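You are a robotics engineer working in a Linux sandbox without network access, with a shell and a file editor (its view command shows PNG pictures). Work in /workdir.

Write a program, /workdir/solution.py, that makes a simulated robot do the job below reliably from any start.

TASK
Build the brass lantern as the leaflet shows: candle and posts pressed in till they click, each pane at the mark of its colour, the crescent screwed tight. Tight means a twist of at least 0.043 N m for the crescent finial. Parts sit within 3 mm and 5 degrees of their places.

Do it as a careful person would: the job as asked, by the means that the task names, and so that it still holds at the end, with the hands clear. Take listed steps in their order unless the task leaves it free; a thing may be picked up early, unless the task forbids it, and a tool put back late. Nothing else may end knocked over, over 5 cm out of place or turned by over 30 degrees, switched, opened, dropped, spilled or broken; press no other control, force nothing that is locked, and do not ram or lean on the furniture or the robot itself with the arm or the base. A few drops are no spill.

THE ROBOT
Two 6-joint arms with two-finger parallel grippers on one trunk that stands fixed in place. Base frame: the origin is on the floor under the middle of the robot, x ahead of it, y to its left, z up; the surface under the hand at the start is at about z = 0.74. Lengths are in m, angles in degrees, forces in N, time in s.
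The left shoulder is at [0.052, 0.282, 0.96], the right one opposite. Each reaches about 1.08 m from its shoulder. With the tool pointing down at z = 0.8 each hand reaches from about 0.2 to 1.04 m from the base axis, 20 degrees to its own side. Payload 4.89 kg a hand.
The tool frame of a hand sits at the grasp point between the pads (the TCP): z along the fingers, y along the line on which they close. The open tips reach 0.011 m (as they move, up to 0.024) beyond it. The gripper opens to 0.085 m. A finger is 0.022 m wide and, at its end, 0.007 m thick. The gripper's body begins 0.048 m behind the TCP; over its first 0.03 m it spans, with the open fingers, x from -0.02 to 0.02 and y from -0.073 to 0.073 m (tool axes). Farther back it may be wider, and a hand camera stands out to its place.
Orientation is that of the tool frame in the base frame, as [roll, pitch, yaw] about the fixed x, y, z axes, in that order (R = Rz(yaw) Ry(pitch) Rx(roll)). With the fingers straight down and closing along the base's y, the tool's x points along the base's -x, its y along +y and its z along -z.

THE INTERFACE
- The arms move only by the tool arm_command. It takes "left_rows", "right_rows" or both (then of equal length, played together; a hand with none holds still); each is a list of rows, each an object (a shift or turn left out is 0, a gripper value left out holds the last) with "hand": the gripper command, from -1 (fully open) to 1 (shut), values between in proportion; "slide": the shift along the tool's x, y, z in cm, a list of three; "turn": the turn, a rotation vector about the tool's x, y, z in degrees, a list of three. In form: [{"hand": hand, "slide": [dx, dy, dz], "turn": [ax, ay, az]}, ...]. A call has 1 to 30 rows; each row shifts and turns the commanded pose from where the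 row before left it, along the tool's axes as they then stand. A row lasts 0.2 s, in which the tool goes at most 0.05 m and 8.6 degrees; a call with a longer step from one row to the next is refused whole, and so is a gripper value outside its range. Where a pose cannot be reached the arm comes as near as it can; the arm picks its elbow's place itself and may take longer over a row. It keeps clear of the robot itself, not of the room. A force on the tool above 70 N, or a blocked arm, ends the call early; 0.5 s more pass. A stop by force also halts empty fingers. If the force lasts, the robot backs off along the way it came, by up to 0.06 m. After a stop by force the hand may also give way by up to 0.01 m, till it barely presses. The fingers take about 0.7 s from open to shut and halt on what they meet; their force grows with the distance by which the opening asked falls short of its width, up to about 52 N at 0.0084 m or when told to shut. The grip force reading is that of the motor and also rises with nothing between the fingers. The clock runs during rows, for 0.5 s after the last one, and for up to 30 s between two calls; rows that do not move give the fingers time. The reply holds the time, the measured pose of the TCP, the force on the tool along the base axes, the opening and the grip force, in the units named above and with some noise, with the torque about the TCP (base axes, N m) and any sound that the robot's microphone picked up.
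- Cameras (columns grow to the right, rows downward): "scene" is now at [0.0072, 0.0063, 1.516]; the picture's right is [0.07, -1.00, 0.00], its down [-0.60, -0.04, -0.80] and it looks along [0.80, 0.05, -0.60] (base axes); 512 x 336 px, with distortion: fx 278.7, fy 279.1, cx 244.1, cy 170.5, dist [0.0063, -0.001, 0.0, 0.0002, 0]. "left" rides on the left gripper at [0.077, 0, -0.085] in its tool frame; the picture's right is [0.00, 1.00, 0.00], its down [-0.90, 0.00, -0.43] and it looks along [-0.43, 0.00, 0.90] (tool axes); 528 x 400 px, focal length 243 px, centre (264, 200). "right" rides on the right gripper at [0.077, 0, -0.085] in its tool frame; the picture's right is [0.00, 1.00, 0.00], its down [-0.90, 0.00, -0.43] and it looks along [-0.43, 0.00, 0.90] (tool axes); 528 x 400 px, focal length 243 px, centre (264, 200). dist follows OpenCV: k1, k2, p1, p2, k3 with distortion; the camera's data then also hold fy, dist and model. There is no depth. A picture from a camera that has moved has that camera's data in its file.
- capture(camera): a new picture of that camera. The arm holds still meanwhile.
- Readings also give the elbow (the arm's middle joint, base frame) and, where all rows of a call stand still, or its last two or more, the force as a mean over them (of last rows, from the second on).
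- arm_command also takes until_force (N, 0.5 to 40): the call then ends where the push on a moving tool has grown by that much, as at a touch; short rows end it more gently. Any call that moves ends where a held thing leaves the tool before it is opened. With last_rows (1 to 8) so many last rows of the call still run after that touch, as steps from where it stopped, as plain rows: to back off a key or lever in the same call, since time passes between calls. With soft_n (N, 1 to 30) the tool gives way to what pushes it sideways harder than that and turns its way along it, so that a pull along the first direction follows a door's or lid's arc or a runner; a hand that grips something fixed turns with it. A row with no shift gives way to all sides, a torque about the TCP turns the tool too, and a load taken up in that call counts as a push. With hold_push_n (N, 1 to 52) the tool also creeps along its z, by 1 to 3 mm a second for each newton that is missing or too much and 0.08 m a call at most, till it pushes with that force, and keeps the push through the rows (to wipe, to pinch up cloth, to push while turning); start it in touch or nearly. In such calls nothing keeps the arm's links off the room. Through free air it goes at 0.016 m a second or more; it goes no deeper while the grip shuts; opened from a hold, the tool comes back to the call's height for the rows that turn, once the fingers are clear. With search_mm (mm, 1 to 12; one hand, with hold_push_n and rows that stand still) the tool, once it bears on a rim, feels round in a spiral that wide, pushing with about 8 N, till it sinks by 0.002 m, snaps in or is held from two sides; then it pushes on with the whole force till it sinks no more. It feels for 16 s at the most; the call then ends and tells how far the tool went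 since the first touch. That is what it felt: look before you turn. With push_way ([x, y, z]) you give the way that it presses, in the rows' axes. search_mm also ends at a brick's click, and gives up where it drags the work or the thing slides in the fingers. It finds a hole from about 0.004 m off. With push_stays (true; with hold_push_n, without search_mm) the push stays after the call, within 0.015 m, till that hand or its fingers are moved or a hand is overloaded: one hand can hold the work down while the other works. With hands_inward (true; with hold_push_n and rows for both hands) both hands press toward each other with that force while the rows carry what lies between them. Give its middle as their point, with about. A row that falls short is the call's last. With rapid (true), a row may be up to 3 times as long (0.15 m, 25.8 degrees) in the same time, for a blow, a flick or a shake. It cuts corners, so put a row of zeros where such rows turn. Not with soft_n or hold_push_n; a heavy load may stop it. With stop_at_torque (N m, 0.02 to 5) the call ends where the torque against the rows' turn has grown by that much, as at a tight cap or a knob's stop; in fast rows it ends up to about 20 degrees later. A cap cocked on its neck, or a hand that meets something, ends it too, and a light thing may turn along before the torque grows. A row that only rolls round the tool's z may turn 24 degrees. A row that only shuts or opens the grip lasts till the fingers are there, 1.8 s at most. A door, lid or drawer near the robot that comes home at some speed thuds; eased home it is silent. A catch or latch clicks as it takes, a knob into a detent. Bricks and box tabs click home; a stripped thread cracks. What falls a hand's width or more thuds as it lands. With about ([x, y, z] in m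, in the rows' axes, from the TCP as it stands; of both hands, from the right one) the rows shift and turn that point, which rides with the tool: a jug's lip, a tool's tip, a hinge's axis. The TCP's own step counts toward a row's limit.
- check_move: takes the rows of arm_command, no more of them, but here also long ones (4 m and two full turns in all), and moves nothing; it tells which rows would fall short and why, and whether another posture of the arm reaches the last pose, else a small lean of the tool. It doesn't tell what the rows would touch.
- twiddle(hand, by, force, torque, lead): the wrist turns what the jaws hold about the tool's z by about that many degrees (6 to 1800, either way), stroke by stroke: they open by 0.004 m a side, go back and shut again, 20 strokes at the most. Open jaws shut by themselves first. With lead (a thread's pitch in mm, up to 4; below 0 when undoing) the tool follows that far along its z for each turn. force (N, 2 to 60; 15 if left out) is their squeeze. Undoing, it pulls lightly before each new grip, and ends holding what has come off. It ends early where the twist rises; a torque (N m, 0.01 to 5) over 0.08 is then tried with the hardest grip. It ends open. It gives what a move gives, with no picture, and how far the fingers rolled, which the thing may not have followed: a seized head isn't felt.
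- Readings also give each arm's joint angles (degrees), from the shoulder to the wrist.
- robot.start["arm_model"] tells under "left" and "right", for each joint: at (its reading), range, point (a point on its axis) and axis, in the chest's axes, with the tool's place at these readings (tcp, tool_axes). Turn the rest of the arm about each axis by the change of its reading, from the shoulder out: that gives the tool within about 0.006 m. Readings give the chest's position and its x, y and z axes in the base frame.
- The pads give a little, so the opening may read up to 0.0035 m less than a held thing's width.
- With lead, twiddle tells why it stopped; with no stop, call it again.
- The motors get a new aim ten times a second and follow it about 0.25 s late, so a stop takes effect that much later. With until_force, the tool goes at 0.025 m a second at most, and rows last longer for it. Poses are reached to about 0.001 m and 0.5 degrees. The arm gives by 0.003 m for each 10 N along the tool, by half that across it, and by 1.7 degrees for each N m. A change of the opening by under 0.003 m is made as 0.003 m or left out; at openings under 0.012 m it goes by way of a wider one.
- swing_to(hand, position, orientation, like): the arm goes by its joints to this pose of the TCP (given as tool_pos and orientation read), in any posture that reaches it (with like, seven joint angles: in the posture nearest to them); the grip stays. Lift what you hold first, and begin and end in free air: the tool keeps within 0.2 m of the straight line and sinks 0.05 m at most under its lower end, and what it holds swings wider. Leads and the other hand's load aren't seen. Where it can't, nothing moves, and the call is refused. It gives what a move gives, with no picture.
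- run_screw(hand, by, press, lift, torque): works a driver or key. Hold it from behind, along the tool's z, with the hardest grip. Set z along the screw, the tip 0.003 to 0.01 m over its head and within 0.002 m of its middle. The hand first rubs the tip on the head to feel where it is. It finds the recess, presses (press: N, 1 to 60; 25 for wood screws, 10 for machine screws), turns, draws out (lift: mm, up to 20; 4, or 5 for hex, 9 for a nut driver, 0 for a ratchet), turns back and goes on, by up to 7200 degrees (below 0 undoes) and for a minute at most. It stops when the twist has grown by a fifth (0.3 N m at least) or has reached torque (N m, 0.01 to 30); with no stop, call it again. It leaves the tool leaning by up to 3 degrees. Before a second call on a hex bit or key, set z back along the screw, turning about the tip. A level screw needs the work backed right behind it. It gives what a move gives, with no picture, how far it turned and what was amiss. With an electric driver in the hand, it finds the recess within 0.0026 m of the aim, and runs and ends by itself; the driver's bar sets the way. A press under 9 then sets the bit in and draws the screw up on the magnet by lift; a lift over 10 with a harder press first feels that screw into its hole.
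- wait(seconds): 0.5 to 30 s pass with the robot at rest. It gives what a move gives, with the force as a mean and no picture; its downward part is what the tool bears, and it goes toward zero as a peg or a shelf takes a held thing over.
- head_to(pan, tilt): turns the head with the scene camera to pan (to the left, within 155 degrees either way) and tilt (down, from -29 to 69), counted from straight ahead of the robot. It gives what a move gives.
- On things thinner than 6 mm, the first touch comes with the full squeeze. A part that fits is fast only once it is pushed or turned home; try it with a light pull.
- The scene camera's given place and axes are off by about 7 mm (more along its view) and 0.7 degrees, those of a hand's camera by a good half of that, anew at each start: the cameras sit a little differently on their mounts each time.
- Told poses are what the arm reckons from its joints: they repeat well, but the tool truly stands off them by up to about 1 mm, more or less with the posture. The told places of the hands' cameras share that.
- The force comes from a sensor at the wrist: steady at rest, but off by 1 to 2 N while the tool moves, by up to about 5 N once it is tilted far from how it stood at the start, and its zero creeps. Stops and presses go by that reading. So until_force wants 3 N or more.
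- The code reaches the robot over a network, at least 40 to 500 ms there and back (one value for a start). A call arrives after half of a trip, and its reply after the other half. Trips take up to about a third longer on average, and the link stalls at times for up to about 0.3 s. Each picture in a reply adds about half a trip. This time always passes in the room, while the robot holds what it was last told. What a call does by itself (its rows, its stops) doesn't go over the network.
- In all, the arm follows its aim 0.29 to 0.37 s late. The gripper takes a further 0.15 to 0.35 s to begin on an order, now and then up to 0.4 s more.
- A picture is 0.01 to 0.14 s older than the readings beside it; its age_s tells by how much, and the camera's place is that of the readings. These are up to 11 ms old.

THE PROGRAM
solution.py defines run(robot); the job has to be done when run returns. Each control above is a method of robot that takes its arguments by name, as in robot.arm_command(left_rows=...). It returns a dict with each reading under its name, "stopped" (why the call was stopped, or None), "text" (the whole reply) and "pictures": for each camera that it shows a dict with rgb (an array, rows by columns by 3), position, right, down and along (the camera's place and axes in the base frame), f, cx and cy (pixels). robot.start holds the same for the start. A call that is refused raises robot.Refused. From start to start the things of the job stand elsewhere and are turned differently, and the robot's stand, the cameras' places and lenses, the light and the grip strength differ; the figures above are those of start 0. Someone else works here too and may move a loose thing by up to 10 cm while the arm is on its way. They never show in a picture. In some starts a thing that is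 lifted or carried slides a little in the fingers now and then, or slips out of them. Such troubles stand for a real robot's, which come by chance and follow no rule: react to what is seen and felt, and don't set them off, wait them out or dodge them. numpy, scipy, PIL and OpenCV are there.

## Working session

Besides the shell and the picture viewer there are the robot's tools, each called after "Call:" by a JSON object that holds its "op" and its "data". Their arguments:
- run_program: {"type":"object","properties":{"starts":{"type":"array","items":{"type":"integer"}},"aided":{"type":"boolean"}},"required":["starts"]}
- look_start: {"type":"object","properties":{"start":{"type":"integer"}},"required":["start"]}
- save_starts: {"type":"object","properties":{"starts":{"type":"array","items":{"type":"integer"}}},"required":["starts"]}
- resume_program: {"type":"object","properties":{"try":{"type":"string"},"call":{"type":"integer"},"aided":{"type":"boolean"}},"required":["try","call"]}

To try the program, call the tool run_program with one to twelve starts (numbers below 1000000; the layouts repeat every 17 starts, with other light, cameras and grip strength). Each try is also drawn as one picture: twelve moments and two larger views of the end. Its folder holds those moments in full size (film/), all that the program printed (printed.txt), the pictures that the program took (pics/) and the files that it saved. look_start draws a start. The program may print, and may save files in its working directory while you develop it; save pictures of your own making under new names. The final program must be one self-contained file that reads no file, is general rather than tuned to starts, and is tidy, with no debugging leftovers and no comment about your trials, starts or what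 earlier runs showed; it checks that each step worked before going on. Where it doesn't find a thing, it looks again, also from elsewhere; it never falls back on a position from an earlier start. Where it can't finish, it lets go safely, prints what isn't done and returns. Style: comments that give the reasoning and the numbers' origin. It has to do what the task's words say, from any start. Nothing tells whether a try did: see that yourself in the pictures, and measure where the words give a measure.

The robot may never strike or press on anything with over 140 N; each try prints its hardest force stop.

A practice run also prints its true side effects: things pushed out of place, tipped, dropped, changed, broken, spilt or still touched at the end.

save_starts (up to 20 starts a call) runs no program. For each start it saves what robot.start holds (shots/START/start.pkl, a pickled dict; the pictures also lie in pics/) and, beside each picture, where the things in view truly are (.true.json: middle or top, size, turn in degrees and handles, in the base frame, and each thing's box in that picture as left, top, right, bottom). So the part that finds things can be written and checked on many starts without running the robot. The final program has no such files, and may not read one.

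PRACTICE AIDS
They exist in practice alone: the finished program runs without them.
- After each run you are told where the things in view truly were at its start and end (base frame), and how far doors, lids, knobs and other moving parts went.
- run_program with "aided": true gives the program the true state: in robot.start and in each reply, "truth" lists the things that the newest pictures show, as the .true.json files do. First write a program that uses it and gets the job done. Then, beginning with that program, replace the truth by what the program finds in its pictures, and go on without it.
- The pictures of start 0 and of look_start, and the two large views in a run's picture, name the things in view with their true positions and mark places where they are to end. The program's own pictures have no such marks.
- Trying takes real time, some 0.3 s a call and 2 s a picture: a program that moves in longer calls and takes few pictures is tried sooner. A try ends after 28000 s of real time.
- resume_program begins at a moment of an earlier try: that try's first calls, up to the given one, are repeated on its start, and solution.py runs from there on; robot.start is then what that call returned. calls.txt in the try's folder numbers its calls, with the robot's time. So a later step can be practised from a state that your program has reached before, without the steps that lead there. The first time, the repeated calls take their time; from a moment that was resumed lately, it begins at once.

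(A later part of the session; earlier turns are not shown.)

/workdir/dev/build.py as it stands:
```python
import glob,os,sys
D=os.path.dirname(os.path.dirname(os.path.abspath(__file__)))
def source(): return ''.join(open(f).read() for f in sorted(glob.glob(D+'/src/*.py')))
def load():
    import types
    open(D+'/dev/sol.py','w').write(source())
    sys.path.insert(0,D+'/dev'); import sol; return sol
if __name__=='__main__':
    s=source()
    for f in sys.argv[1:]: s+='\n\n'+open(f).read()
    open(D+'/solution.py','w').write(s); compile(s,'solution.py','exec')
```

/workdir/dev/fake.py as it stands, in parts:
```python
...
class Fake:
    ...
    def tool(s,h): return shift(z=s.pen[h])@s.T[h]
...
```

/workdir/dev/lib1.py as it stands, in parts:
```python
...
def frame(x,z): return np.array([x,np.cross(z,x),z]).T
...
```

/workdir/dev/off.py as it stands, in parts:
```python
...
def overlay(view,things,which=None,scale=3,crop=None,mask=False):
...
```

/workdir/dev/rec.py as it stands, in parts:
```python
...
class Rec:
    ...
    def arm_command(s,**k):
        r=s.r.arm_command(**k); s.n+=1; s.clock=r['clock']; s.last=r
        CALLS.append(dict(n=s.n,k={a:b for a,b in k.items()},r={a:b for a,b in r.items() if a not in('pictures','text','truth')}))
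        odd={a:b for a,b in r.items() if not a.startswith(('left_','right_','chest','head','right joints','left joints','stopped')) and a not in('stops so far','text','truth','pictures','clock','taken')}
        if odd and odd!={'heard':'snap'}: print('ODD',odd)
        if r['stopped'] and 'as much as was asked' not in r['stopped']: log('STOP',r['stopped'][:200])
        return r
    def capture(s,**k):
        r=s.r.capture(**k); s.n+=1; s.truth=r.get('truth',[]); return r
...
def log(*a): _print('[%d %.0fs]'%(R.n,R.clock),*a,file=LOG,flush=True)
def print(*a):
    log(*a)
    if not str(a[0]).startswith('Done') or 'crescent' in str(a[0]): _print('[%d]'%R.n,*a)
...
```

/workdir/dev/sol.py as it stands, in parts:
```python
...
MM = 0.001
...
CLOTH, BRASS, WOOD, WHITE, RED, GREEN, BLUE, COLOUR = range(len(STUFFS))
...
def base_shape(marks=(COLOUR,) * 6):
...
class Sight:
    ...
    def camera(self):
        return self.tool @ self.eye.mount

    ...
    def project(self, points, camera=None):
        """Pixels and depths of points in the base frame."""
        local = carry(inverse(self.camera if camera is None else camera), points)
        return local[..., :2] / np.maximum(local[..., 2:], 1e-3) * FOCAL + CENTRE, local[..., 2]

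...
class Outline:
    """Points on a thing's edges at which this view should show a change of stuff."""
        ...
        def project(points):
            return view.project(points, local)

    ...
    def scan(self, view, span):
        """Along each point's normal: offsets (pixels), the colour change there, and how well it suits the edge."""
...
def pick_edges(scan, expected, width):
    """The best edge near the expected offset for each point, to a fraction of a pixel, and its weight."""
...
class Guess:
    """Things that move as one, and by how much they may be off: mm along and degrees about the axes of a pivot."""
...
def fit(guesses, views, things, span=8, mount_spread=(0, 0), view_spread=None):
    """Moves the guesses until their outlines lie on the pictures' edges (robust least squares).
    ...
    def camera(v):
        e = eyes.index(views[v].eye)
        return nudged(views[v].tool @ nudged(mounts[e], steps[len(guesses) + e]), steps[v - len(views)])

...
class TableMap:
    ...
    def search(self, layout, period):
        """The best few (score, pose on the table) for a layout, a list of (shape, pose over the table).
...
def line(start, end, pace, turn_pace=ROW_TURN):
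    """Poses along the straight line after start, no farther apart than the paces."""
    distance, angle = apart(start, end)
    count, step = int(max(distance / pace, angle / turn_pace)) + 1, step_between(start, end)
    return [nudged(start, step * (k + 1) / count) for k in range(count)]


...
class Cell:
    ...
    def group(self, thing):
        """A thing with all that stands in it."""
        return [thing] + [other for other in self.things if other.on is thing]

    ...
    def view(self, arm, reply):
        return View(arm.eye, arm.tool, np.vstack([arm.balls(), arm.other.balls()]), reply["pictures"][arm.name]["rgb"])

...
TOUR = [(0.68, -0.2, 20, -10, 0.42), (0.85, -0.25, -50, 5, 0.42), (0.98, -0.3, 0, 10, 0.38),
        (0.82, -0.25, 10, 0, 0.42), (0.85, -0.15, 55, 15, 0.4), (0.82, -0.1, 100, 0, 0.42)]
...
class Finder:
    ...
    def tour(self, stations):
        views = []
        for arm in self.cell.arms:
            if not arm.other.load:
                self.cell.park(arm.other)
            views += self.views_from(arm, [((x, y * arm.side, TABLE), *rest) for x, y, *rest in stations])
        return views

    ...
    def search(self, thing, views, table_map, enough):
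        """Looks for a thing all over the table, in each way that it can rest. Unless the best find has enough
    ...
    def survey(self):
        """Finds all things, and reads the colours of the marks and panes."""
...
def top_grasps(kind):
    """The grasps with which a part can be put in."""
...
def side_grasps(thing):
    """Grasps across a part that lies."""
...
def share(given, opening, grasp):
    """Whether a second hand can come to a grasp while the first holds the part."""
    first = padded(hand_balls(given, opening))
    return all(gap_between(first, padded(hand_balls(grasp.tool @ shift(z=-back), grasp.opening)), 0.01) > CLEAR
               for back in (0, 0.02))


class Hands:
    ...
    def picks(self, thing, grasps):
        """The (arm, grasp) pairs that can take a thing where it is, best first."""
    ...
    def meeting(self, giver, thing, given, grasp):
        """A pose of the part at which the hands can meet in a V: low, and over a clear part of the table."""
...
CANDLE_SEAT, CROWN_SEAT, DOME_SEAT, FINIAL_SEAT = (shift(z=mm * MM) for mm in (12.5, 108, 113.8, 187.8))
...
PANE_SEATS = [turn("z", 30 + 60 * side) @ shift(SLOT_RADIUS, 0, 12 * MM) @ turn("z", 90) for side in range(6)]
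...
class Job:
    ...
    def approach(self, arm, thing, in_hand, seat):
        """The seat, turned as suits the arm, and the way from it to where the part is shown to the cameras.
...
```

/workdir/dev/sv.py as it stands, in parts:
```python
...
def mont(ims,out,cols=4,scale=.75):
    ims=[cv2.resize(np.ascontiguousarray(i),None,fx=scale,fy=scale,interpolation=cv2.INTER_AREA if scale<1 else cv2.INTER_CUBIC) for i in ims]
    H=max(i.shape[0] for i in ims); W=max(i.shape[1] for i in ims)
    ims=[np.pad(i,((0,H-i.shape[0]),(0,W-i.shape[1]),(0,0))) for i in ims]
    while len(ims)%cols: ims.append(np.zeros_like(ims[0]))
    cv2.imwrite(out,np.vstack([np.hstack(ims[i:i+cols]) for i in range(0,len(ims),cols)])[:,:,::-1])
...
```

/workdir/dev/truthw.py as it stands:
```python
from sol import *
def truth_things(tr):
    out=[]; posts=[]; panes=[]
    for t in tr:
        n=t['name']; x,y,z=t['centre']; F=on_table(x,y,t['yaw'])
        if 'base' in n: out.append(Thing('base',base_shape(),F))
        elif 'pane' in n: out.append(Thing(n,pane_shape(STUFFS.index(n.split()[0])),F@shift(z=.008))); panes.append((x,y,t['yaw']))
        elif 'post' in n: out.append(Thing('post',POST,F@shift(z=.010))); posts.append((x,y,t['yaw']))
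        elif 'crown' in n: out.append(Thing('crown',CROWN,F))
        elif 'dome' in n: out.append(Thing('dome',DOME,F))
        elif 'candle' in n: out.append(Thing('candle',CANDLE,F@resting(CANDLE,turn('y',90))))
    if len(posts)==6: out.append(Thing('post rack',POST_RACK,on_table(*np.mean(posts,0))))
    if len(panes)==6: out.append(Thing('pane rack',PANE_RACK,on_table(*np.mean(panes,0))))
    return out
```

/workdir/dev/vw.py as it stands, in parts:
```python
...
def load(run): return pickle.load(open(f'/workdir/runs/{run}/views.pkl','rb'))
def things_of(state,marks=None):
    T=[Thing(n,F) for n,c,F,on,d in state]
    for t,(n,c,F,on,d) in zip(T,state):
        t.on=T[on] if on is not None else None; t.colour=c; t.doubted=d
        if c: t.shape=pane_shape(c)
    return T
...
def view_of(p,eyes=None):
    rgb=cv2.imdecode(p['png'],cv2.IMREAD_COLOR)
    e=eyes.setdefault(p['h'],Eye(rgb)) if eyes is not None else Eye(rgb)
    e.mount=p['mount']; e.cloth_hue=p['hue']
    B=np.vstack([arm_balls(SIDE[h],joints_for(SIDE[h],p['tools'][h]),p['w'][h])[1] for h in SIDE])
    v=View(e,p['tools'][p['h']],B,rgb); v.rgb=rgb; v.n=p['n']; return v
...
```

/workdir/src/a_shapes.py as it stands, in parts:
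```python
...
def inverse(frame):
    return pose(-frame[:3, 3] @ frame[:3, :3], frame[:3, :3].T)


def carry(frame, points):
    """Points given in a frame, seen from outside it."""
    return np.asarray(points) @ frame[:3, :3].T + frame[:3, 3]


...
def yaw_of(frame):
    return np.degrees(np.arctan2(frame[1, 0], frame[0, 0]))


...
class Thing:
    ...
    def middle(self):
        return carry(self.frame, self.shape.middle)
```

```bash
cd /workdir/dev; cat > t6.py <<'EOF'
from vw import *
import sys
for run,lo,hi in (('018_start5',400,560),('018_start8',430,570)):
  P=load(run)
  for p in P:
    if lo<=p['n']<=hi and p['load']:
        T=things_of(p['state']); t=T[list(p['load'].values())[0]]; b=T[0]
        tp=[x for x in p['truth'] if 'pane' in x['name']]; tb=[x for x in p['truth'] if 'base' in x['name']]
        if not tp or not tb: continue
        x=min(tp,key=lambda x:np.linalg.norm(x['centre']-t.middle))
        if np.linalg.norm(x['centre']-t.middle)>.01 or t.middle[2]>.83: continue
        side=min(range(6),key=lambda k:np.linalg.norm((b.frame@PANE_SEATS[k])[:3,3]-t.frame[:3,3])); S=b.frame@PANE_SEATS[side]
        d=(np.array(x['centre'])-tb[0]['centre'])-(carry(S,t.shape.middle)-b.middle)
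        print(p['n'],p['h'],'seat yaw %.1f'%yaw_of(S),'true off (along,across,up)',d@S[:3,:3]*1e3,'believed',carry(inverse(S),t.middle)*1e3,{k:v for k,v in x.items() if k in('yaw','tilt','turn')},{k:v for k,v in tb[0].items() if k in('yaw','tilt','turn')},'bel. base yaw %.1f'%yaw_of(b.frame))
print(x)
EOF
python t6.py; python vw.py 018_start5 409 410 -s 2 -k 2
```

```text
409 right seat yaw 88.8 true off (along,across,up) [-0.03 -0.48 22.23] believed [-0.25  1.2  70.98] {'yaw': -89.0, 'tilt': 0} {'yaw': -91.0, 'tilt': 0} bel. base yaw 28.8
410 left seat yaw 88.8 true off (along,across,up) [-0.03 -0.48 22.23] believed [-0.25  1.2  70.98] {'yaw': -89.0, 'tilt': 0} {'yaw': -91.0, 'tilt': 0} bel. base yaw 28.8
429 right seat yaw 88.8 true off (along,across,up) [-1.   -0.5  22.23] believed [-0.67  0.35 71.67] {'yaw': -89.0, 'tilt': 1} {'yaw': -91.0, 'tilt': 0} bel. base yaw 28.8
430 left seat yaw 88.8 true off (along,across,up) [-1.   -0.5  22.23] believed [-0.67  0.35 71.67] {'yaw': -89.0, 'tilt': 1} {'yaw': -91.0, 'tilt': 0} bel. base yaw 28.8
448 right seat yaw 88.9 true off (along,across,up) [-2.07 -1.51 22.23] believed [-0.91 -0.36 71.37] {'yaw': -89.0, 'tilt': 1} {'yaw': -91.0, 'tilt': 0} bel. base yaw 28.9
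449 left seat yaw 88.9 true off (along,across,up) [-2.07 -1.51 22.23] believed [-0.91 -0.36 71.37] {'yaw': -89.0, 'tilt': 1} {'yaw': -91.0, 'tilt': 0} bel. base yaw 28.9
467 right seat yaw 89.0 true off (along,across,up) [-0.11 -1.48 23.23] believed [ 0.07  0.06 72.12] {'yaw': -89.0, 'tilt': 1} {'yaw': -91.0, 'tilt': 0} bel. base yaw 29.0
468 left seat yaw 89.0 true off (along,across,up) [-0.11 -1.48 22.23] believed [ 0.07  0.06 72.12] {'yaw': -89.0, 'tilt': 1} {'yaw': -91.0, 'tilt': 0} bel. base yaw 29.0
487 right seat yaw 89.1 true off (along,across,up) [-0.22 -1.48 23.23] believed [-0.22 -0.55 71.97] {'yaw': -89.0, 'tilt': 0} {'yaw': -91.0, 'tilt': 0} bel. base yaw 29.1
488 left seat yaw 89.1 true off (along,across,up) [-0.2  -2.48 23.23] believed [-0.22 -0.55 71.97] {'yaw': -89.0, 'tilt': 0} {'yaw': -91.0, 'tilt': 0} bel. base yaw 29.1
506 right seat yaw 89.1 true off (along,across,up) [-0.25 -1.48 23.23] believed [-0.02  0.25 71.9 ] {'yaw': -89.0, 'tilt': 0} {'yaw': -91.0, 'tilt': 0} bel. base yaw 29.1
507 left seat yaw 89.1 true off (along,across,up) [-0.25 -1.48 23.23] believed [-0.02  0.25 71.9 ] {'yaw': -89.0, 'tilt': 0} {'yaw': -91.0, 'tilt': 0} bel. base yaw 29.1
525 right seat yaw 89.1 true off (along,across,up) [ 0.79 -2.46 22.23] believed [ 0.93 -0.55 71.08] {'yaw': -89.0, 'tilt': 1} {'yaw': -91.0, 'tilt': 0} bel. base yaw 29.1
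526 left seat yaw 89.1 true off (along,across,up) [ 0.79 -2.46 22.23] believed [ 0.93 -0.55 71.08] {'yaw': -89.0, 'tilt': 1} {'yaw': -91.0, 'tilt': 0} bel. base yaw 29.1
544 right seat yaw 89.2 true off (along,across,up) [-0.31 -1.48 22.23] believed [ 0.17  0.16 71.25] {'yaw': -89.0, 'tilt': 1} {'yaw': -91.0, 'tilt': 0} bel. base yaw 29.2
545 left seat yaw 89.2 true off (along,across,up) [-0.31 -1.48 22.23] believed [ 0.17  0.16 71.25] {'yaw': -89.0, 'tilt': 1} {'yaw': -91.0, 'tilt': 0} bel. base yaw 29.2
440 right seat yaw 41.6 true off (along,across,up) [ 2.34 -1.87 25.35] believed [ 0.62 -0.3  72.32] {'yaw': -141.0, 'tilt': 1} {'yaw': 102.0, 'tilt': 0} bel. base yaw 41.6
441 left seat yaw 41.6 true off (along,across,up) [ 2.34 -1.87 25.35] believed [ 0.62 -0.3  72.32] {'yaw': -141.0, 'tilt': 1} {'yaw': 102.0, 'tilt': 0} bel. base yaw 41.6
458 right seat yaw 41.6 true off (along,across,up) [ 0.94 -1.95 22.35] believed [ 0.32  0.02 71.5 ] {'yaw': -141.0, 'tilt': 0} {'yaw': 102.0, 'tilt': 0} bel. base yaw 41.6
459 left seat yaw 41.6 true off (along,across,up) [ 0.94 -1.95 22.35] believed [ 0.32  0.02 71.5 ] {'yaw': -141.0, 'tilt': 0} {'yaw': 102.0, 'tilt': 0} bel. base yaw 41.6
477 right seat yaw 41.6 true off (along,across,up) [ 1.63 -1.21 22.35] believed [ 0.32  0.69 72.48] {'yaw': -141.0, 'tilt': 1} {'yaw': 102.0, 'tilt': 0} bel. base yaw 41.6
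478 left seat yaw 41.6 true off (along,across,up) [ 1.63 -1.21 22.35] believed [ 0.32  0.69 72.48] {'yaw': -141.0, 'tilt': 1} {'yaw': 102.0, 'tilt': 0} bel. base yaw 41.6
496 right seat yaw 41.6 true off (along,across,up) [ 1.6  -1.21 21.35] believed [ 0.26  0.51 71.35] {'yaw': -141.0, 'tilt': 0} {'yaw': 102.0, 'tilt': 0} bel. base yaw 41.6
497 left seat yaw 41.6 true off (along,across,up) [ 1.6  -1.21 21.35] believed [ 0.26  0.51 71.35] {'yaw': -141.0, 'tilt': 0} {'yaw': 102.0, 'tilt': 0} bel. base yaw 41.6
504 right seat yaw 41.6 true off (along,across,up) [ 0.23 -1.29 23.35] believed [-0.46  0.02 71.81] {'yaw': -141.0, 'tilt': 1} {'yaw': 102.0, 'tilt': 0} bel. base yaw 41.6
505 left seat yaw 41.6 true off (along,across,up) [ 0.23 -1.29 23.35] believed [-0.46  0.02 71.81] {'yaw': -141.0, 'tilt': 1} {'yaw': 102.0, 'tilt': 0} bel. base yaw 41.6
523 right seat yaw 41.5 true off (along,across,up) [ 0.94 -0.54 23.35] believed [ 0.21  1.36 71.6 ] {'yaw': -142.0, 'tilt': 1} {'yaw': 102.0, 'tilt': 0} bel. base yaw 41.5
524 left seat yaw 41.5 true off (along,across,up) [ 0.94 -0.54 23.35] believed [ 0.21  1.36 71.6 ] {'yaw': -142.0, 'tilt': 1} {'yaw': 102.0, 'tilt': 0} bel. base yaw 41.5
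542 right seat yaw 41.5 true off (along,across,up) [ 1.03 -1.95 22.35] believed [ 0.21 -0.02 71.33] {'yaw': -141.0, 'tilt': 1} {'yaw': 101.0, 'tilt': 0} bel. base yaw 41.5
543 left seat yaw 41.5 true off (along,across,up) [ 1.03 -1.95 22.35] believed [ 0.21 -0.02 71.33] {'yaw': -141.0, 'tilt': 1} {'yaw': 101.0, 'tilt': 0} bel. base yaw 41.5
561 right seat yaw 41.4 true off (along,across,up) [ 1.12 -1.95 23.35] believed [ 0.13 -1.39 71.13] {'yaw': -141.0, 'tilt': 1} {'yaw': 101.0, 'tilt': 0} bel. base yaw 41.4
562 left seat yaw 41.4 true off (along,across,up) [ 1.12 -1.95 23.35] believed [ 0.13 -1.39 71.13] {'yaw': -141.0, 'tilt': 1} {'yaw': 101.0, 'tilt': 0} bel. base yaw 41.4
{'name': 'red pane', 'centre': [0.799, -0.046, 0.825], 'size': [0.041, 0.004, 0.1], 'yaw': -141.0, 'tilt': 1, 'foot_top_z': [0.775, 0.875]}
409 right
410 left
```

View /workdir/view/a.png

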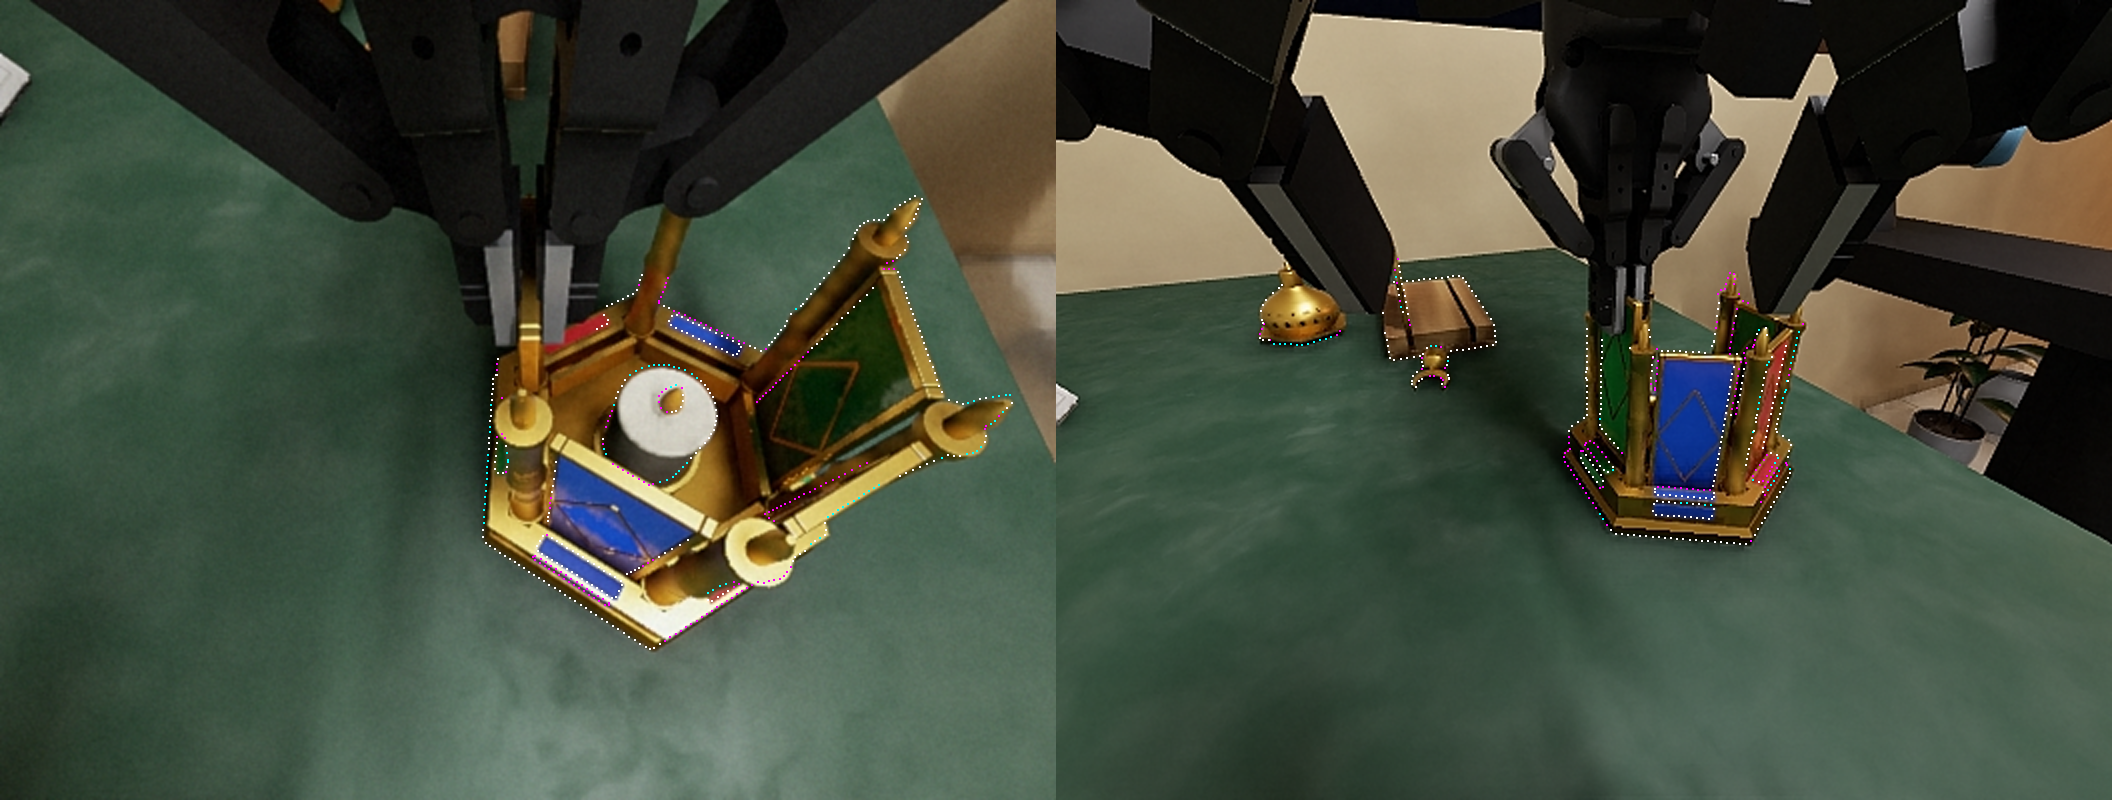

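```bash
cd /workdir/dev; cat > mklay.py <<'EOF'
import pickle,sys,glob,re
for run in sys.argv[1:]:
    i=int(re.search(r'start(\d+)',run).group(1))%17
    P=pickle.load(open(f'../runs/{run}/views.pkl','rb'))
    p=next(p for p in P if p['state'] and any(c for n,c,F,on,d in p['state']))
    pickle.dump([(n,c,F) for n,c,F,on,d in p['state']],open(f'layouts/{i}.pkl','wb')); print(i,p['n'],[(n,F[:2,3].round(2).tolist()) for n,c,F,on,d in p['state'][:7]])
EOF
python mklay.py 018_start{6,7,8,9,10,11,12}; grep -n "candle" -A1 ../runs/018_start9/log.txt | cut -c1-300 | sed -n 4,14p
python - <<'EOF'
from vw import *
P=load('018_start9'); ims=[]
for n in (84,85):
    p=min(P,key=lambda p:abs(p['n']-n)); v=view_of(p); T=things_of(p['state']); t=T[list(p['load'].values())[0]]
    ims.append(overlay(v,T,[t],4,70)); 
P=load('018_start5')
for p in [p for p in P if 36<p['n']<62][1:4:2]:
    v=view_of(p); T=things_of(p['state']); c=v.project(T[0].middle[None])[0][0]; lo=np.clip(c-100,0,[328,200]).astype(int)
    ims.append(cv2.resize(v.rgb[lo[1]:lo[1]+200,lo[0]:lo[0]+200],None,fx=2.8,fy=2.8,interpolation=cv2.INTER_CUBIC)[::-1,::-1])
mont(ims,'../view/a.png',2,1)
EOF
```

```text
6 29 [('base', [0.85, -0.05]), ('post rack', [0.77, 0.29]), ('pane rack', [0.78, -0.33]), ('crown', [0.98, 0.14]), ('dome', [0.98, -0.34]), ('candle', [0.72, 0.13]), ('finial', [0.68, -0.05])]
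7 29 [('base', [0.91, -0.18]), ('post rack', [0.75, 0.05]), ('pane rack', [0.88, -0.43]), ('crown', [1.0, 0.02]), ('dome', [0.73, -0.17]), ('candle', [0.89, 0.11]), ('finial', [1.07, -0.43])]
8 29 [('base', [0.88, -0.04]), ('post rack', [0.8, 0.31]), ('pane rack', [0.81, -0.26]), ('crown', [1.02, 0.25]), ('dome', [0.98, -0.31]), ('candle', [0.76, 0.18]), ('finial', [1.01, -0.04])]
9 29 [('base', [0.86, -0.05]), ('post rack', [0.89, 0.29]), ('pane rack', [0.86, -0.28]), ('crown', [1.03, 0.11]), ('dome', [1.02, -0.07]), ('candle', [0.73, 0.07]), ('finial', [0.83, 0.1])]
10 29 [('base', [0.84, -0.03]), ('post rack', [0.84, 0.31]), ('pane rack', [0.9, -0.24]), ('crown', [1.01, 0.16]), ('dome', [1.03, -0.05]), ('candle', [0.88, 0.09]), ('finial', [0.65, 0.08])]
11 29 [('base', [0.77, 0.04]), ('post rack', [0.86, 0.39]), ('pane rack', [0.86, -0.19]), ('crown', [1.0, 0.25]), ('dome', [1.01, -0.12]), ('candle', [0.87, 0.21]), ('finial', [0.86, -0.35])]
12 29 [('base', [0.89, -0.02]), ('post rack', [0.93, 0.3]), ('pane rack', [0.86, -0.25]), ('crown', [1.01, 0.11]), ('dome', [1.03, -0.19]), ('candle', [0.73, 0.13]), ('finial', [0.77, -0.02])]
9-[34 77s] pick base right tilt 0 w 43.3 [] F [ -0.2   0.  -11.3]
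--
13:[69 150s] pick candle right tilt 0 w 35.6 [] F [-0.3 -0.4 -0.9]
14-[74 162s]  measure True rough [-0.4 -0.3  0.5 -0.   0.   0.2] base [0. 0. 0.] [[(134, 0.51)], [(134, 0.5)], [(132, 0.51)], [(135, 0.5)], [(133, 0.5)], [(148, 0.1)], [(131, 0.1)], [(132, 0.51)], [(133, 0.51)], [(132, 0.51)]]
15:[78 171s]  close candle True [(50.4, [3.4, 2.0, 3.1]), (50.4, [2.9, 1.6, 3.0]), (35.6, [2.0, 2.1, 4.1])]
16-[85 187s]  measure False rough [0. 0. 0. 0. 0. 0.] base [-0.4  0.1 -0.1] [[(126, 0.25), (504, 0.7)], [(125, 0.25), (504, 0.7)], [(125, 0.25), (504, 0.7)], [(119, 0.2), (504, 0.7)], [(126, 0.24), (504, 0.7)], [(118, 0.2), (504, 0.7)], [(128, 0.14), (504, 0.7)], [(124, 0.24), (504, 0.7)], [(125, 0.
17:[85 187s] Trying again: the candle can't be made out in the hand.
18-[88 190s]  measure False rough [0. 0. 0. 0. 0. 0.] base [0.3 0.  0. ] [[(125, 0.25), (507, 0.7)], [(128, 0.25), (507, 0.7)], [(125, 0.25), (507, 0.7)], [(122, 0.2), (507, 0.7)], [(124, 0.25), (508, 0.7)], [(118, 0.19), (508, 0.7)], [(125, 0.16), (507, 0.7)], [(124, 0.25), (507, 0.7)], [(128, 0.24
19:[88 190s] Trying again: the candle can't be made out in the hand.
20-[91 194s]  measure False rough [0. 0. 0. 0. 0. 0.] base [-0.3  0.2 -0. ] [[(124, 0.24), (505, 0.7)], [(123, 0.24), (505, 0.7)], [(124, 0.24), (505, 0.7)], [(120, 0.2), (505, 0.7)], [(126, 0.24), (505, 0.7)], [(116, 0.19), (505, 0.7)], [(127, 0.17), (505, 0.7)], [(124, 0.23), (505, 0.7)], [(126, 0
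21:[91 194s] Trying again: the candle can't be made out in the hand.
```

View /workdir/view/a.png

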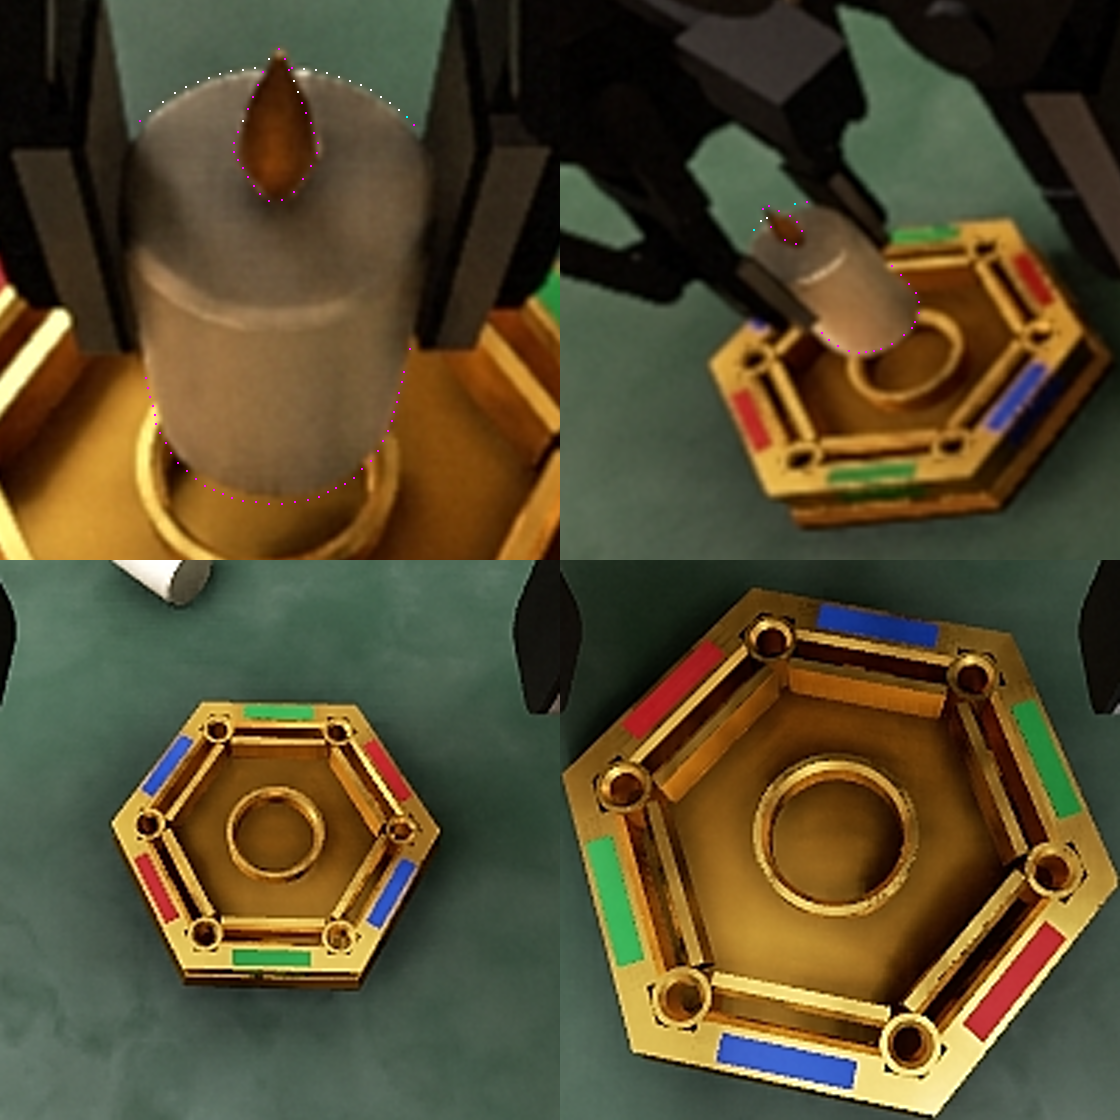

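```bash
cd /workdir/runs; python - <<'EOF'
import re,glob,numpy as np
for f in sorted(glob.glob('018_*/log.txt'))+sorted(glob.glob('017_*/printed.txt')):
    last=None
    for l in open(f):
        m=re.search(r'pick (\w+)',l)
        if m: last=m.group(1)
        m=re.search(r'\[(\d+) .*measure (\w+) (\w+) \[([^\]]*)\]',l)
        if m:
            v=np.array(m.group(4).split(),float)
            if abs(v[:3]).max()>1.8 or abs(v[3:]).max()>3 : print(f[:12],m.group(1),last,m.group(2),m.group(3),v)
        if 'ODD' in l or 'STOP' in l and 'torque' not in l: print(f,l[:200])
EOF
grep -h "tight" 018*/log.txt; grep -n "finial" 018_start12/log.txt | cut -c1-200; grep -h "cpu" 018_start12/log.txt
```

```text
018_start10/ 345 pane True rough [ 1.9  0.1  1.7 -0.1 -0.4  1.5]
018_start10/ 549 finial True rough [ 0.7 -0.7 -1.2 -3.1 -2.2 -0.3]
018_start11/ 311 pane True rough [-0.  -0.3 -4.3  0.2  0.2 -1.1]
018_start11/ 363 pane True rough [  0.1   0.2 -10.5   0.3  -0.6  -0.5]
018_start12/ 560 finial True rough [-0.3  0.4  1.2 -4.4  0.3 -1.2]
018_start5/l 287 post True rough [ 0.5  0.5  1.9 -0.9 -0.2 -0.3]
018_start8/l 437 pane True rough [-1.   1.2 -2.4  0.5 -0.9  2.3]
017_start3/p 171 post True rough [-1.8 -0.8  3.5 -0.4  1.2  0.6]
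017_start3/p 539 crown True rough [-0.4 -0.2 -5.6  0.8  0.6 -0.3]
017_start3/p 597 finial True rough [-0.1  0.7 -1.2 -3.3 -1.6 -1.3]
[635 1293s]  tight True 0.09 0.9729
[631 1222s]  tight True 0.23 0.9724
[639 1428s]  tight True 0.26 0.9727
7:[26 43s] search finial [752.9 -12.2 749. ] [(285, 0.5), (279, 0.18), (282, 0.24), (291, 0.57), (275, 0.18), (272, 0.11)]
8:[26 43s] survey [('base', 2373, 0.76), ('post rack', 2030, 0.67), ('pane rack', 2625, 0.72), ('crown', 995, 0.92), ('dome', 343, 0.86), ('candle', 377, 0.83), ('finial', 375, 0.55)] [array([-3.1, -2
100:[539 1166s] Trying again: the finial isn't where it was.
101:[555 1204s] pick finial right tilt 0 w 22.7 [] F [ 0.4 -0.1  0.2]
103:[564 1225s]  close finial True [(24.0, [2.3, 0.4, 0.1]), (24.0, [1.4, -0.6, -0.2]), (4.1, [2.5, 0.1, 0.3])]
109:[643 1432s]  check finial 0.9 [[('finial', 69, 0.72), ('base', 411, 0.76)]] [  0.2   0.4  -0.7   0.8  -0.7 176. ] truth (array([-0.5,  0.2,  0.4]), 0)
[61 134s] cpu 37
[110 238s] cpu 40
[312 671s] cpu 54
[477 1023s] cpu 78
[505 1081s] cpu 81
[535 1152s] cpu 90
[643 1432s] cpu 96
```

```bash
cd /workdir/dev; cat > t7.py <<'EOF'
from fake import *
import sol
np.set_printoptions(precision=3,suppress=True)
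def quick(i):
    r=Fake(i); job=Job(r); c=job.cell; f=job.finder
    V=[c.view(a,r.start) for a in c.arms]+f.tour(TOUR)
    for t,o in zip(c.things,r.things): t.frame=o.frame; t.doubted=False
    return r,job
if __name__=='__main__':
  for i,xy in ((1,(.806,.015)),(4,(.703,-.028)),(6,(.808,-.029))):
    r=Fake(i); job=Job(r); c=job.cell; f=job.finder; f.survey(); job.base.frame[:2,3]=xy; t=f.loose['candle']
    P=list(job.hands.picks(t,side_grasps(t))); print(i,'picks',len(P))
    for arm,g in P[:40:8]:
        gs=[x for x in top_grasps(t.kind) if x.cost<.05 and share(g.tool,g.width,x)]
        gs=sorted(gs,key=lambda x: round(abs(x.tool[:3,1]@g.tool[:3,1]),1))[:4]
        print(' ',arm.name,'cost %.2f'%g.cost,len(gs),[bool(job.approach(arm.other,t,inverse(x.tool),CANDLE_SEAT)) for x in gs],[job.hands.meeting(arm,t,g.tool,x) is not None for x in gs])
EOF
python t7.py
```

```text
1 picks 67
  left cost 0.00 4 [True, True, True, True] [False, False, False, False]
  right cost 0.14 4 [True, True, True, True] [False, False, False, False]
  left cost 0.30 4 [True, True, True, True] [False, False, False, False]
  left cost 0.41 4 [True, True, True, True] [False, False, False, False]
  left cost 0.43 0 [] []
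4 picks 37
  left cost 0.00 4 [True, True, True, True] [False, False, False, False]
  right cost 0.14 0 [] []
  left cost 0.30 0 [] []
  left cost 0.46 0 [] []
  left cost 0.57 0 [] []
6 picks 69
  left cost 0.00 4 [True, True, True, True] [True, True, True, True]
  left cost 0.14 4 [True, True, True, True] [True, True, True, True]
  left cost 0.30 4 [True, True, True, True] [True, True, True, True]
  left cost 0.30 0 [] []
  left cost 0.43 4 [True, True, True, True] [True, True, True, True]
```

```bash
cd /workdir; ls runs/018_start5/pics | sed -n '1,8p'; python - <<'EOF'
import pickle,numpy as np,glob
R=[];Q=[];Z={}
for f in glob.glob('runs/01[78]*/views.pkl'):
    P=pickle.load(open(f,'rb'))
    for p in P[-8:]:
        b=[x for x in p['truth'] if 'base' in x['name']]
        if not b: continue
        for x in p['truth']:
            r=np.hypot(*(np.array(x['centre'])-b[0]['centre'])[:2])
            if r<.065:
                Z.setdefault(x['name'].split()[-1],[]).append((r*1e3,x['centre'][2]*1e3,*np.array(x['foot_top_z'])*1e3,*np.array(x['size'])*1e3))
for k,v in Z.items(): print(k,len(v),np.mean(v,0).round(2),np.median(v,0).round(2))
EOF
cat > solution.py <<'EOF'
import numpy as np
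def run(robot):
    r=robot.start
    def show(r): print(r['clock'],r['right_tool_pos'],r['right_orientation'],r['right_ft_force'],r['stopped'],{k:v for k,v in r.items() if not k.startswith(('left_','right_','chest','head','text','pictures','truth'))})
    show(r)
    r=robot.arm_command(right_rows=[{}]*3,hold_push_n=5,search_mm=3); show(r); print(r['text'][:700])
    r=robot.arm_command(right_rows=[{}]*3); show(r)
    r=robot.arm_command(right_rows=[{'slide':[0,0,.1]}]+[{}]*3); show(r)
    r=robot.capture(camera='right'); print([x for x in r['truth'] if 'green' in x['name'] or 'base' in x['name']])
EOF
```

```text
000_left.json
000_left.png
000_right.json
000_right.png
000_scene.json
000_scene.png
004_left.json
004_left.png
base 104 [  0. 754. 740. 768. 159. 138.  28.] [  0. 754. 740. 768. 159. 138.  28.]
pane 288 [ 50.4  802.62 752.62 851.88  41.     4.   100.  ] [ 50.33 802.   752.   851.    41.     4.   100.  ]
crown 40 [4.10e-01 8.55e+02 8.48e+02 8.62e+02 1.43e+02 1.24e+02 1.40e+01] [  0. 855. 848. 862. 143. 124.  14.]
dome 40 [3.50e-01 8.96e+02 8.54e+02 9.37e+02 9.90e+01 8.60e+01 8.30e+01] [  0. 896. 854. 937.  99.  86.  83.]
candle 64 [6.0000e-02 7.8806e+02 7.5612e+02 8.1919e+02 3.6000e+01 3.6000e+01
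 6.3000e+01] [  0. 784. 752. 815.  36.  36.  63.]
post 326 [ 57.96 811.   754.   867.    13.    13.   113.  ] [ 58.01 811.   754.   867.    13.    13.   113.  ]
finial 8 [5.000e-01 9.605e+02 9.365e+02 9.845e+02 3.200e+01 2.300e+01 4.700e+01] [5.00e-01 9.60e+02 9.36e+02 9.84e+02 3.20e+01 2.30e+01 4.70e+01]
```

Call:
{"op": "resume_program", "data": {"try": "018_start5", "call": 421, "aided": true}}

```text
start 5: the program ran to its end; ended at 820 s after 4 calls; force stops 0; side effects: ln pane1 is still touched; picture: runs/019_start5/film.png
truly, at the start (base frame, m): lantern base middle [0.885, -0.07, 0.754], turned -90.0 degrees; red pane middle [0.777, -0.312, 0.798], turned -93.0 degrees; green pane middle [0.834, -0.445, 0.798], turned -93.0 degrees; blue pane middle [0.774, -0.376, 0.798], turned -93.0 degrees; red pane middle [0.838, -0.38, 0.798], turned -93.0 degrees; green pane middle [0.771, -0.441, 0.798], turned -93.0 degrees; blue pane middle [0.841, -0.315, 0.798], turned -93.0 degrees; lantern crown middle [1.017, 0.232, 0.747], turned -12.0 degrees; lantern dome middle [0.946, -0.403, 0.781], turned 149.0 degrees; battery candle middle [0.873, 0.065, 0.758], turned 50.0 degrees; lantern post middle [0.82, 0.323, 0.806], turned -107.0 degrees; lantern post middle [0.804, 0.27, 0.806], turned -107.0 degrees; lantern post middle [0.788, 0.217, 0.806], turned -107.0 degrees; lantern post middle [0.874, 0.306, 0.806], turned -107.0 degrees; lantern post middle [0.858, 0.253, 0.806], turned -107.0 degrees; lantern post middle [0.841, 0.201, 0.806], turned -107.0 degrees
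truly, at the end (base frame, m): lantern base middle [0.702, -0.007, 0.754], turned -91.0 degrees; red pane middle [0.677, 0.037, 0.802], turned -152.0 degrees; green pane middle [0.744, -0.009, 0.818], turned -85.0 degrees; blue pane middle [0.728, 0.036, 0.802], turned -32.0 degrees; green pane middle [0.652, -0.006, 0.802], turned -91.0 degrees; lantern crown middle [1.017, 0.232, 0.747], turned -12.0 degrees; lantern dome middle [0.946, -0.403, 0.781], turned 149.0 degrees; battery candle middle [0.702, -0.007, 0.784], turned 115.0 degrees; lantern post middle [0.651, -0.035, 0.811], turned -121.0 degrees; lantern post middle [0.752, -0.037, 0.811], turned -90.0 degrees; lantern post middle [0.701, -0.065, 0.811], turned -91.0 degrees; lantern post middle [0.703, 0.051, 0.811], turned -121.0 degrees; lantern post middle [0.652, 0.023, 0.811], turned -120.0 degrees; lantern post middle [0.753, 0.021, 0.811], turned -122.0 degrees; crescent finial middle [0.833, -0.219, 0.748], turned 160.0 degrees; drilled block middle [0.831, 0.262, 0.752], turned -107.0 degrees
, [-0.0015, 1.0, -0.0002], [0.001, -0.0002, -1.0]]}, 'right': {'at': [-6.26, 10.94, 0.0, 98.67, 109.6, 90.02, -6.25], 'range': [[-170.0, 170.0], [-95.0, 112.0], [0.0, 0.0], [2.0, 164.0], [-66.0, 273.0], [-170.0, 170.0], [-175.0, 175.0]], 'point': [[0.06, -0.42, 0.0], [0.0751, -0.2828, 0.0], [0.0751, -0.2828, 0.0], [0.141, -0.4218, 0.4173], [0.508, -0.4621, 0.2857], [0.5219, -0.3359, 0.2857], [0.6212, -0.3468, 0.1857]], 'axis': [[0.0, 0.0, 1.0], [0.1091, 0.994, 0.0], [0.0, 0.0, 0.0], [0.1091, 0.994, 0.0], [-0.1091, -0.994, 0.0], [-0.994, 0.1091, 0.0002], [-0.0002, -0.0003, -1.0]], 'slides': [False, False, False, False, False, False, False], 'tcp': [0.6212, -0.3469, 0.0436], 'tool_axes': [[-1.0, 0.0002, 0.0002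], [0.0002, 1.0, -0.0003], [-0.0002, -0.0003, -1.0]]}}}
816.3 [0.7444, -0.0092, 0.8706] [-179.6, 0.3, 95.5] [1.1, -0.8, 4.7] None {'stopped': None, 'clock': 816.3, "right joints allow a turn about the tool's z of": [70.0, -280.0], 'the right tool went since the first touch': [-0.0068, -0.001, 0.0029]}
clock: 816.3
left_tool_pos: [0.8356, 0.1189, 0.9295]
left_orientation: [-179.8, 35.0, 65.2]
left_ft_force: [-0.5, 0.3, -0.9]
left_mean force: [-0.47, 0.58, -0.95]
left_ft_torque: [-0.07, -0.06, 0.1]
left_width: 0.0846
left_finger_force: 0.0
left_joint angles: [2.8, 56.9, 0.0, 38.8, 80.7, 57.9, -116.4]
left_elbow: [0.415, 0.3948, 1.1919]
right_tool_pos: [0.7444, -0.0092, 0.8706]
right_orientation: [-179.6, 0.3, 95.5]
right_ft_force: [1.1, -0.8, 4.7]
right_mean force: [-0.37, 0.03, 4.71]
right_ft_torque: [-0.16, -0.07, -0.02]
right_width: 0.0043
right_finger_force: 50.5
right_joint angles: [21.4, 48.5, 0.0, 60.5, 108.6, 90.2, 105.9]
right_elbow: [0.354, -0.2969, 1.2411]
right joints allow a tu
817.7 [0.7443, -0.0091, 0.8706] [-179.6, 0.3, 95.5] [0.9, -0.6, 4.7] None {'stopped': None, 'clock': 817.7, "right joints allow a turn about the tool's z of": [70.0, -280.0]}
819.2 [0.744, -0.0091, 0.8706] [-179.7, 0.3, 95.5] [0.8, -0.4, 6.4] None {'stopped': None, 'clock': 819.2, "right joints allow a turn about the tool's z of": [70.0, -280.0]}
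[{'name': 'lantern base', 'centre': [0.702, -0.007, 0.754], 'size': [0.159, 0.138, 0.028], 'yaw': -91.0, 'tilt': 0, 'foot_top_z': [0.74, 0.768]}, {'name': 'green pane', 'centre': [0.744, -0.009, 0.818], 'size': [0.041, 0.004, 0.1], 'yaw': -85.0, 'tilt': 0, 'foot_top_z': [0.768, 0.868]}, {'name': 'green pane', 'centre': [0.652, -0.006, 0.802], 'size': [0.041, 0.004, 0.1], 'yaw': -91.0, 'tilt': 0, 'foot_top_z': [0.752, 0.851]}]
```

```bash
cd /workdir/dev; cat > t8.py <<'EOF'
from vw import *
import sol
runs=['017_start0','017_start3','018_start5','018_start8','018_start10','018_start11','018_start12']
R={}
for run in runs:
    P=load(run); st=pickle.load(open(f'../runs/{run}/state_base.pkl','rb')); T=things_of(st['state']); b=T[0]; b.shape=base_shape(tuple(st['marks']))
    eyes={}; V=[view_of(p,eyes) for p in P if st['n']-27<p['n']<=st['n']]
    for h,e in eyes.items():
        e.mount=st['mounts'][h=='right']; vs=[v for v in V if v.eye is e]
        fit([Guess([b],(4,4,0,0,0,3))],vs,T,4,(3,.4),[.3]*len(vs))
        for v in vs:
            o=Outline(v,v.camera,b,T); off,w=pick_edges(o.scan(v,3),np.zeros(len(o.points)),1.2); d=v.project(carry(b.frame,o.points))[1]
            ap=np.max([o.points[:,:2]@[np.cos(a),np.sin(a)] for a in np.radians(np.arange(30,390,60))],0)*1e3
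            for a,z,x,ww,dd,i in zip(ap,o.points[:,2]*1e3,off,w,d,o.inside):
                if ww>.5: R.setdefault((round(a,0) if i==BRASS or min(abs(a-56.3),abs(a-63.1),abs(a-64.9))<.15 else -1,round(z/4)*4,i==BRASS),[]).append(x*dd/243*1e3)
for k in sorted(R):
    if len(R[k])>150: print(k,len(R[k]),'%.2f'%np.median(R[k]))
ims=[]
for run in ['017_start0','017_start3','018_start10','018_start11','018_start12']:
    P=load(run)
    ks=[k for k,p in enumerate(P) if p['load'] and p['state'][list(p['load'].values())[0]][0]=='finial'][:2]
    T=things_of(P[ks[0]]['state']); t=T[6]; vs=[view_of(P[k]) for k in ks]
    g=Guess([t],(4,4,4,6,6,6)); fit([g],vs,T,8,view_spread=[1.2,.1]); fit([g:=Guess([t],(1,1,1,2,2,2))],vs[1:],T,3,view_spread=[.1]); print(g.support)
    v=vs[1]; 
    # rectify onto the crescent's plane
    xs,zs=np.meshgrid(np.arange(-20,20,.1),np.arange(54,-2,-.1)); C=carry(inverse(t.frame),v.camera[:3,3]); 
    px=v.project(carry(t.frame,np.stack([xs,0*xs+np.sign(C[1])*2,zs],-1)*MM))[0]; im=cv2.remap(v.rgb,px.astype(np.float32),None,cv2.INTER_CUBIC)
    for c,r in ((37.5,16.5),(42,12.5)): cv2.circle(im,(200,int((54-c)*10)),int(r*10),(255,255,255),1)
    for z in range(0,54,10): cv2.line(im,(0,(54-z)*10),(15,(54-z)*10),(255,0,255),1)
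    ims.append(im)
mont(ims,'../view/a.png',5,.8)
EOF
python t8.py
```

```text
(-1, 24, np.False_) 375 0.47
(-1, 28, np.False_) 1971 -0.03
(np.float64(56.0), 28, np.False_) 4999 -0.02
(np.float64(63.0), 28, np.False_) 4829 -0.08
(np.float64(65.0), 16, np.False_) 408 -0.04
(np.float64(65.0), 28, np.True_) 5108 0.22
(np.float64(69.0), 0, np.True_) 1359 -0.76
(np.float64(69.0), 4, np.True_) 1413 -0.28
0.4276997008403526
0.6834541098710725
0.36649907355480765
0.7648930680153955
0.5976094455500162
```

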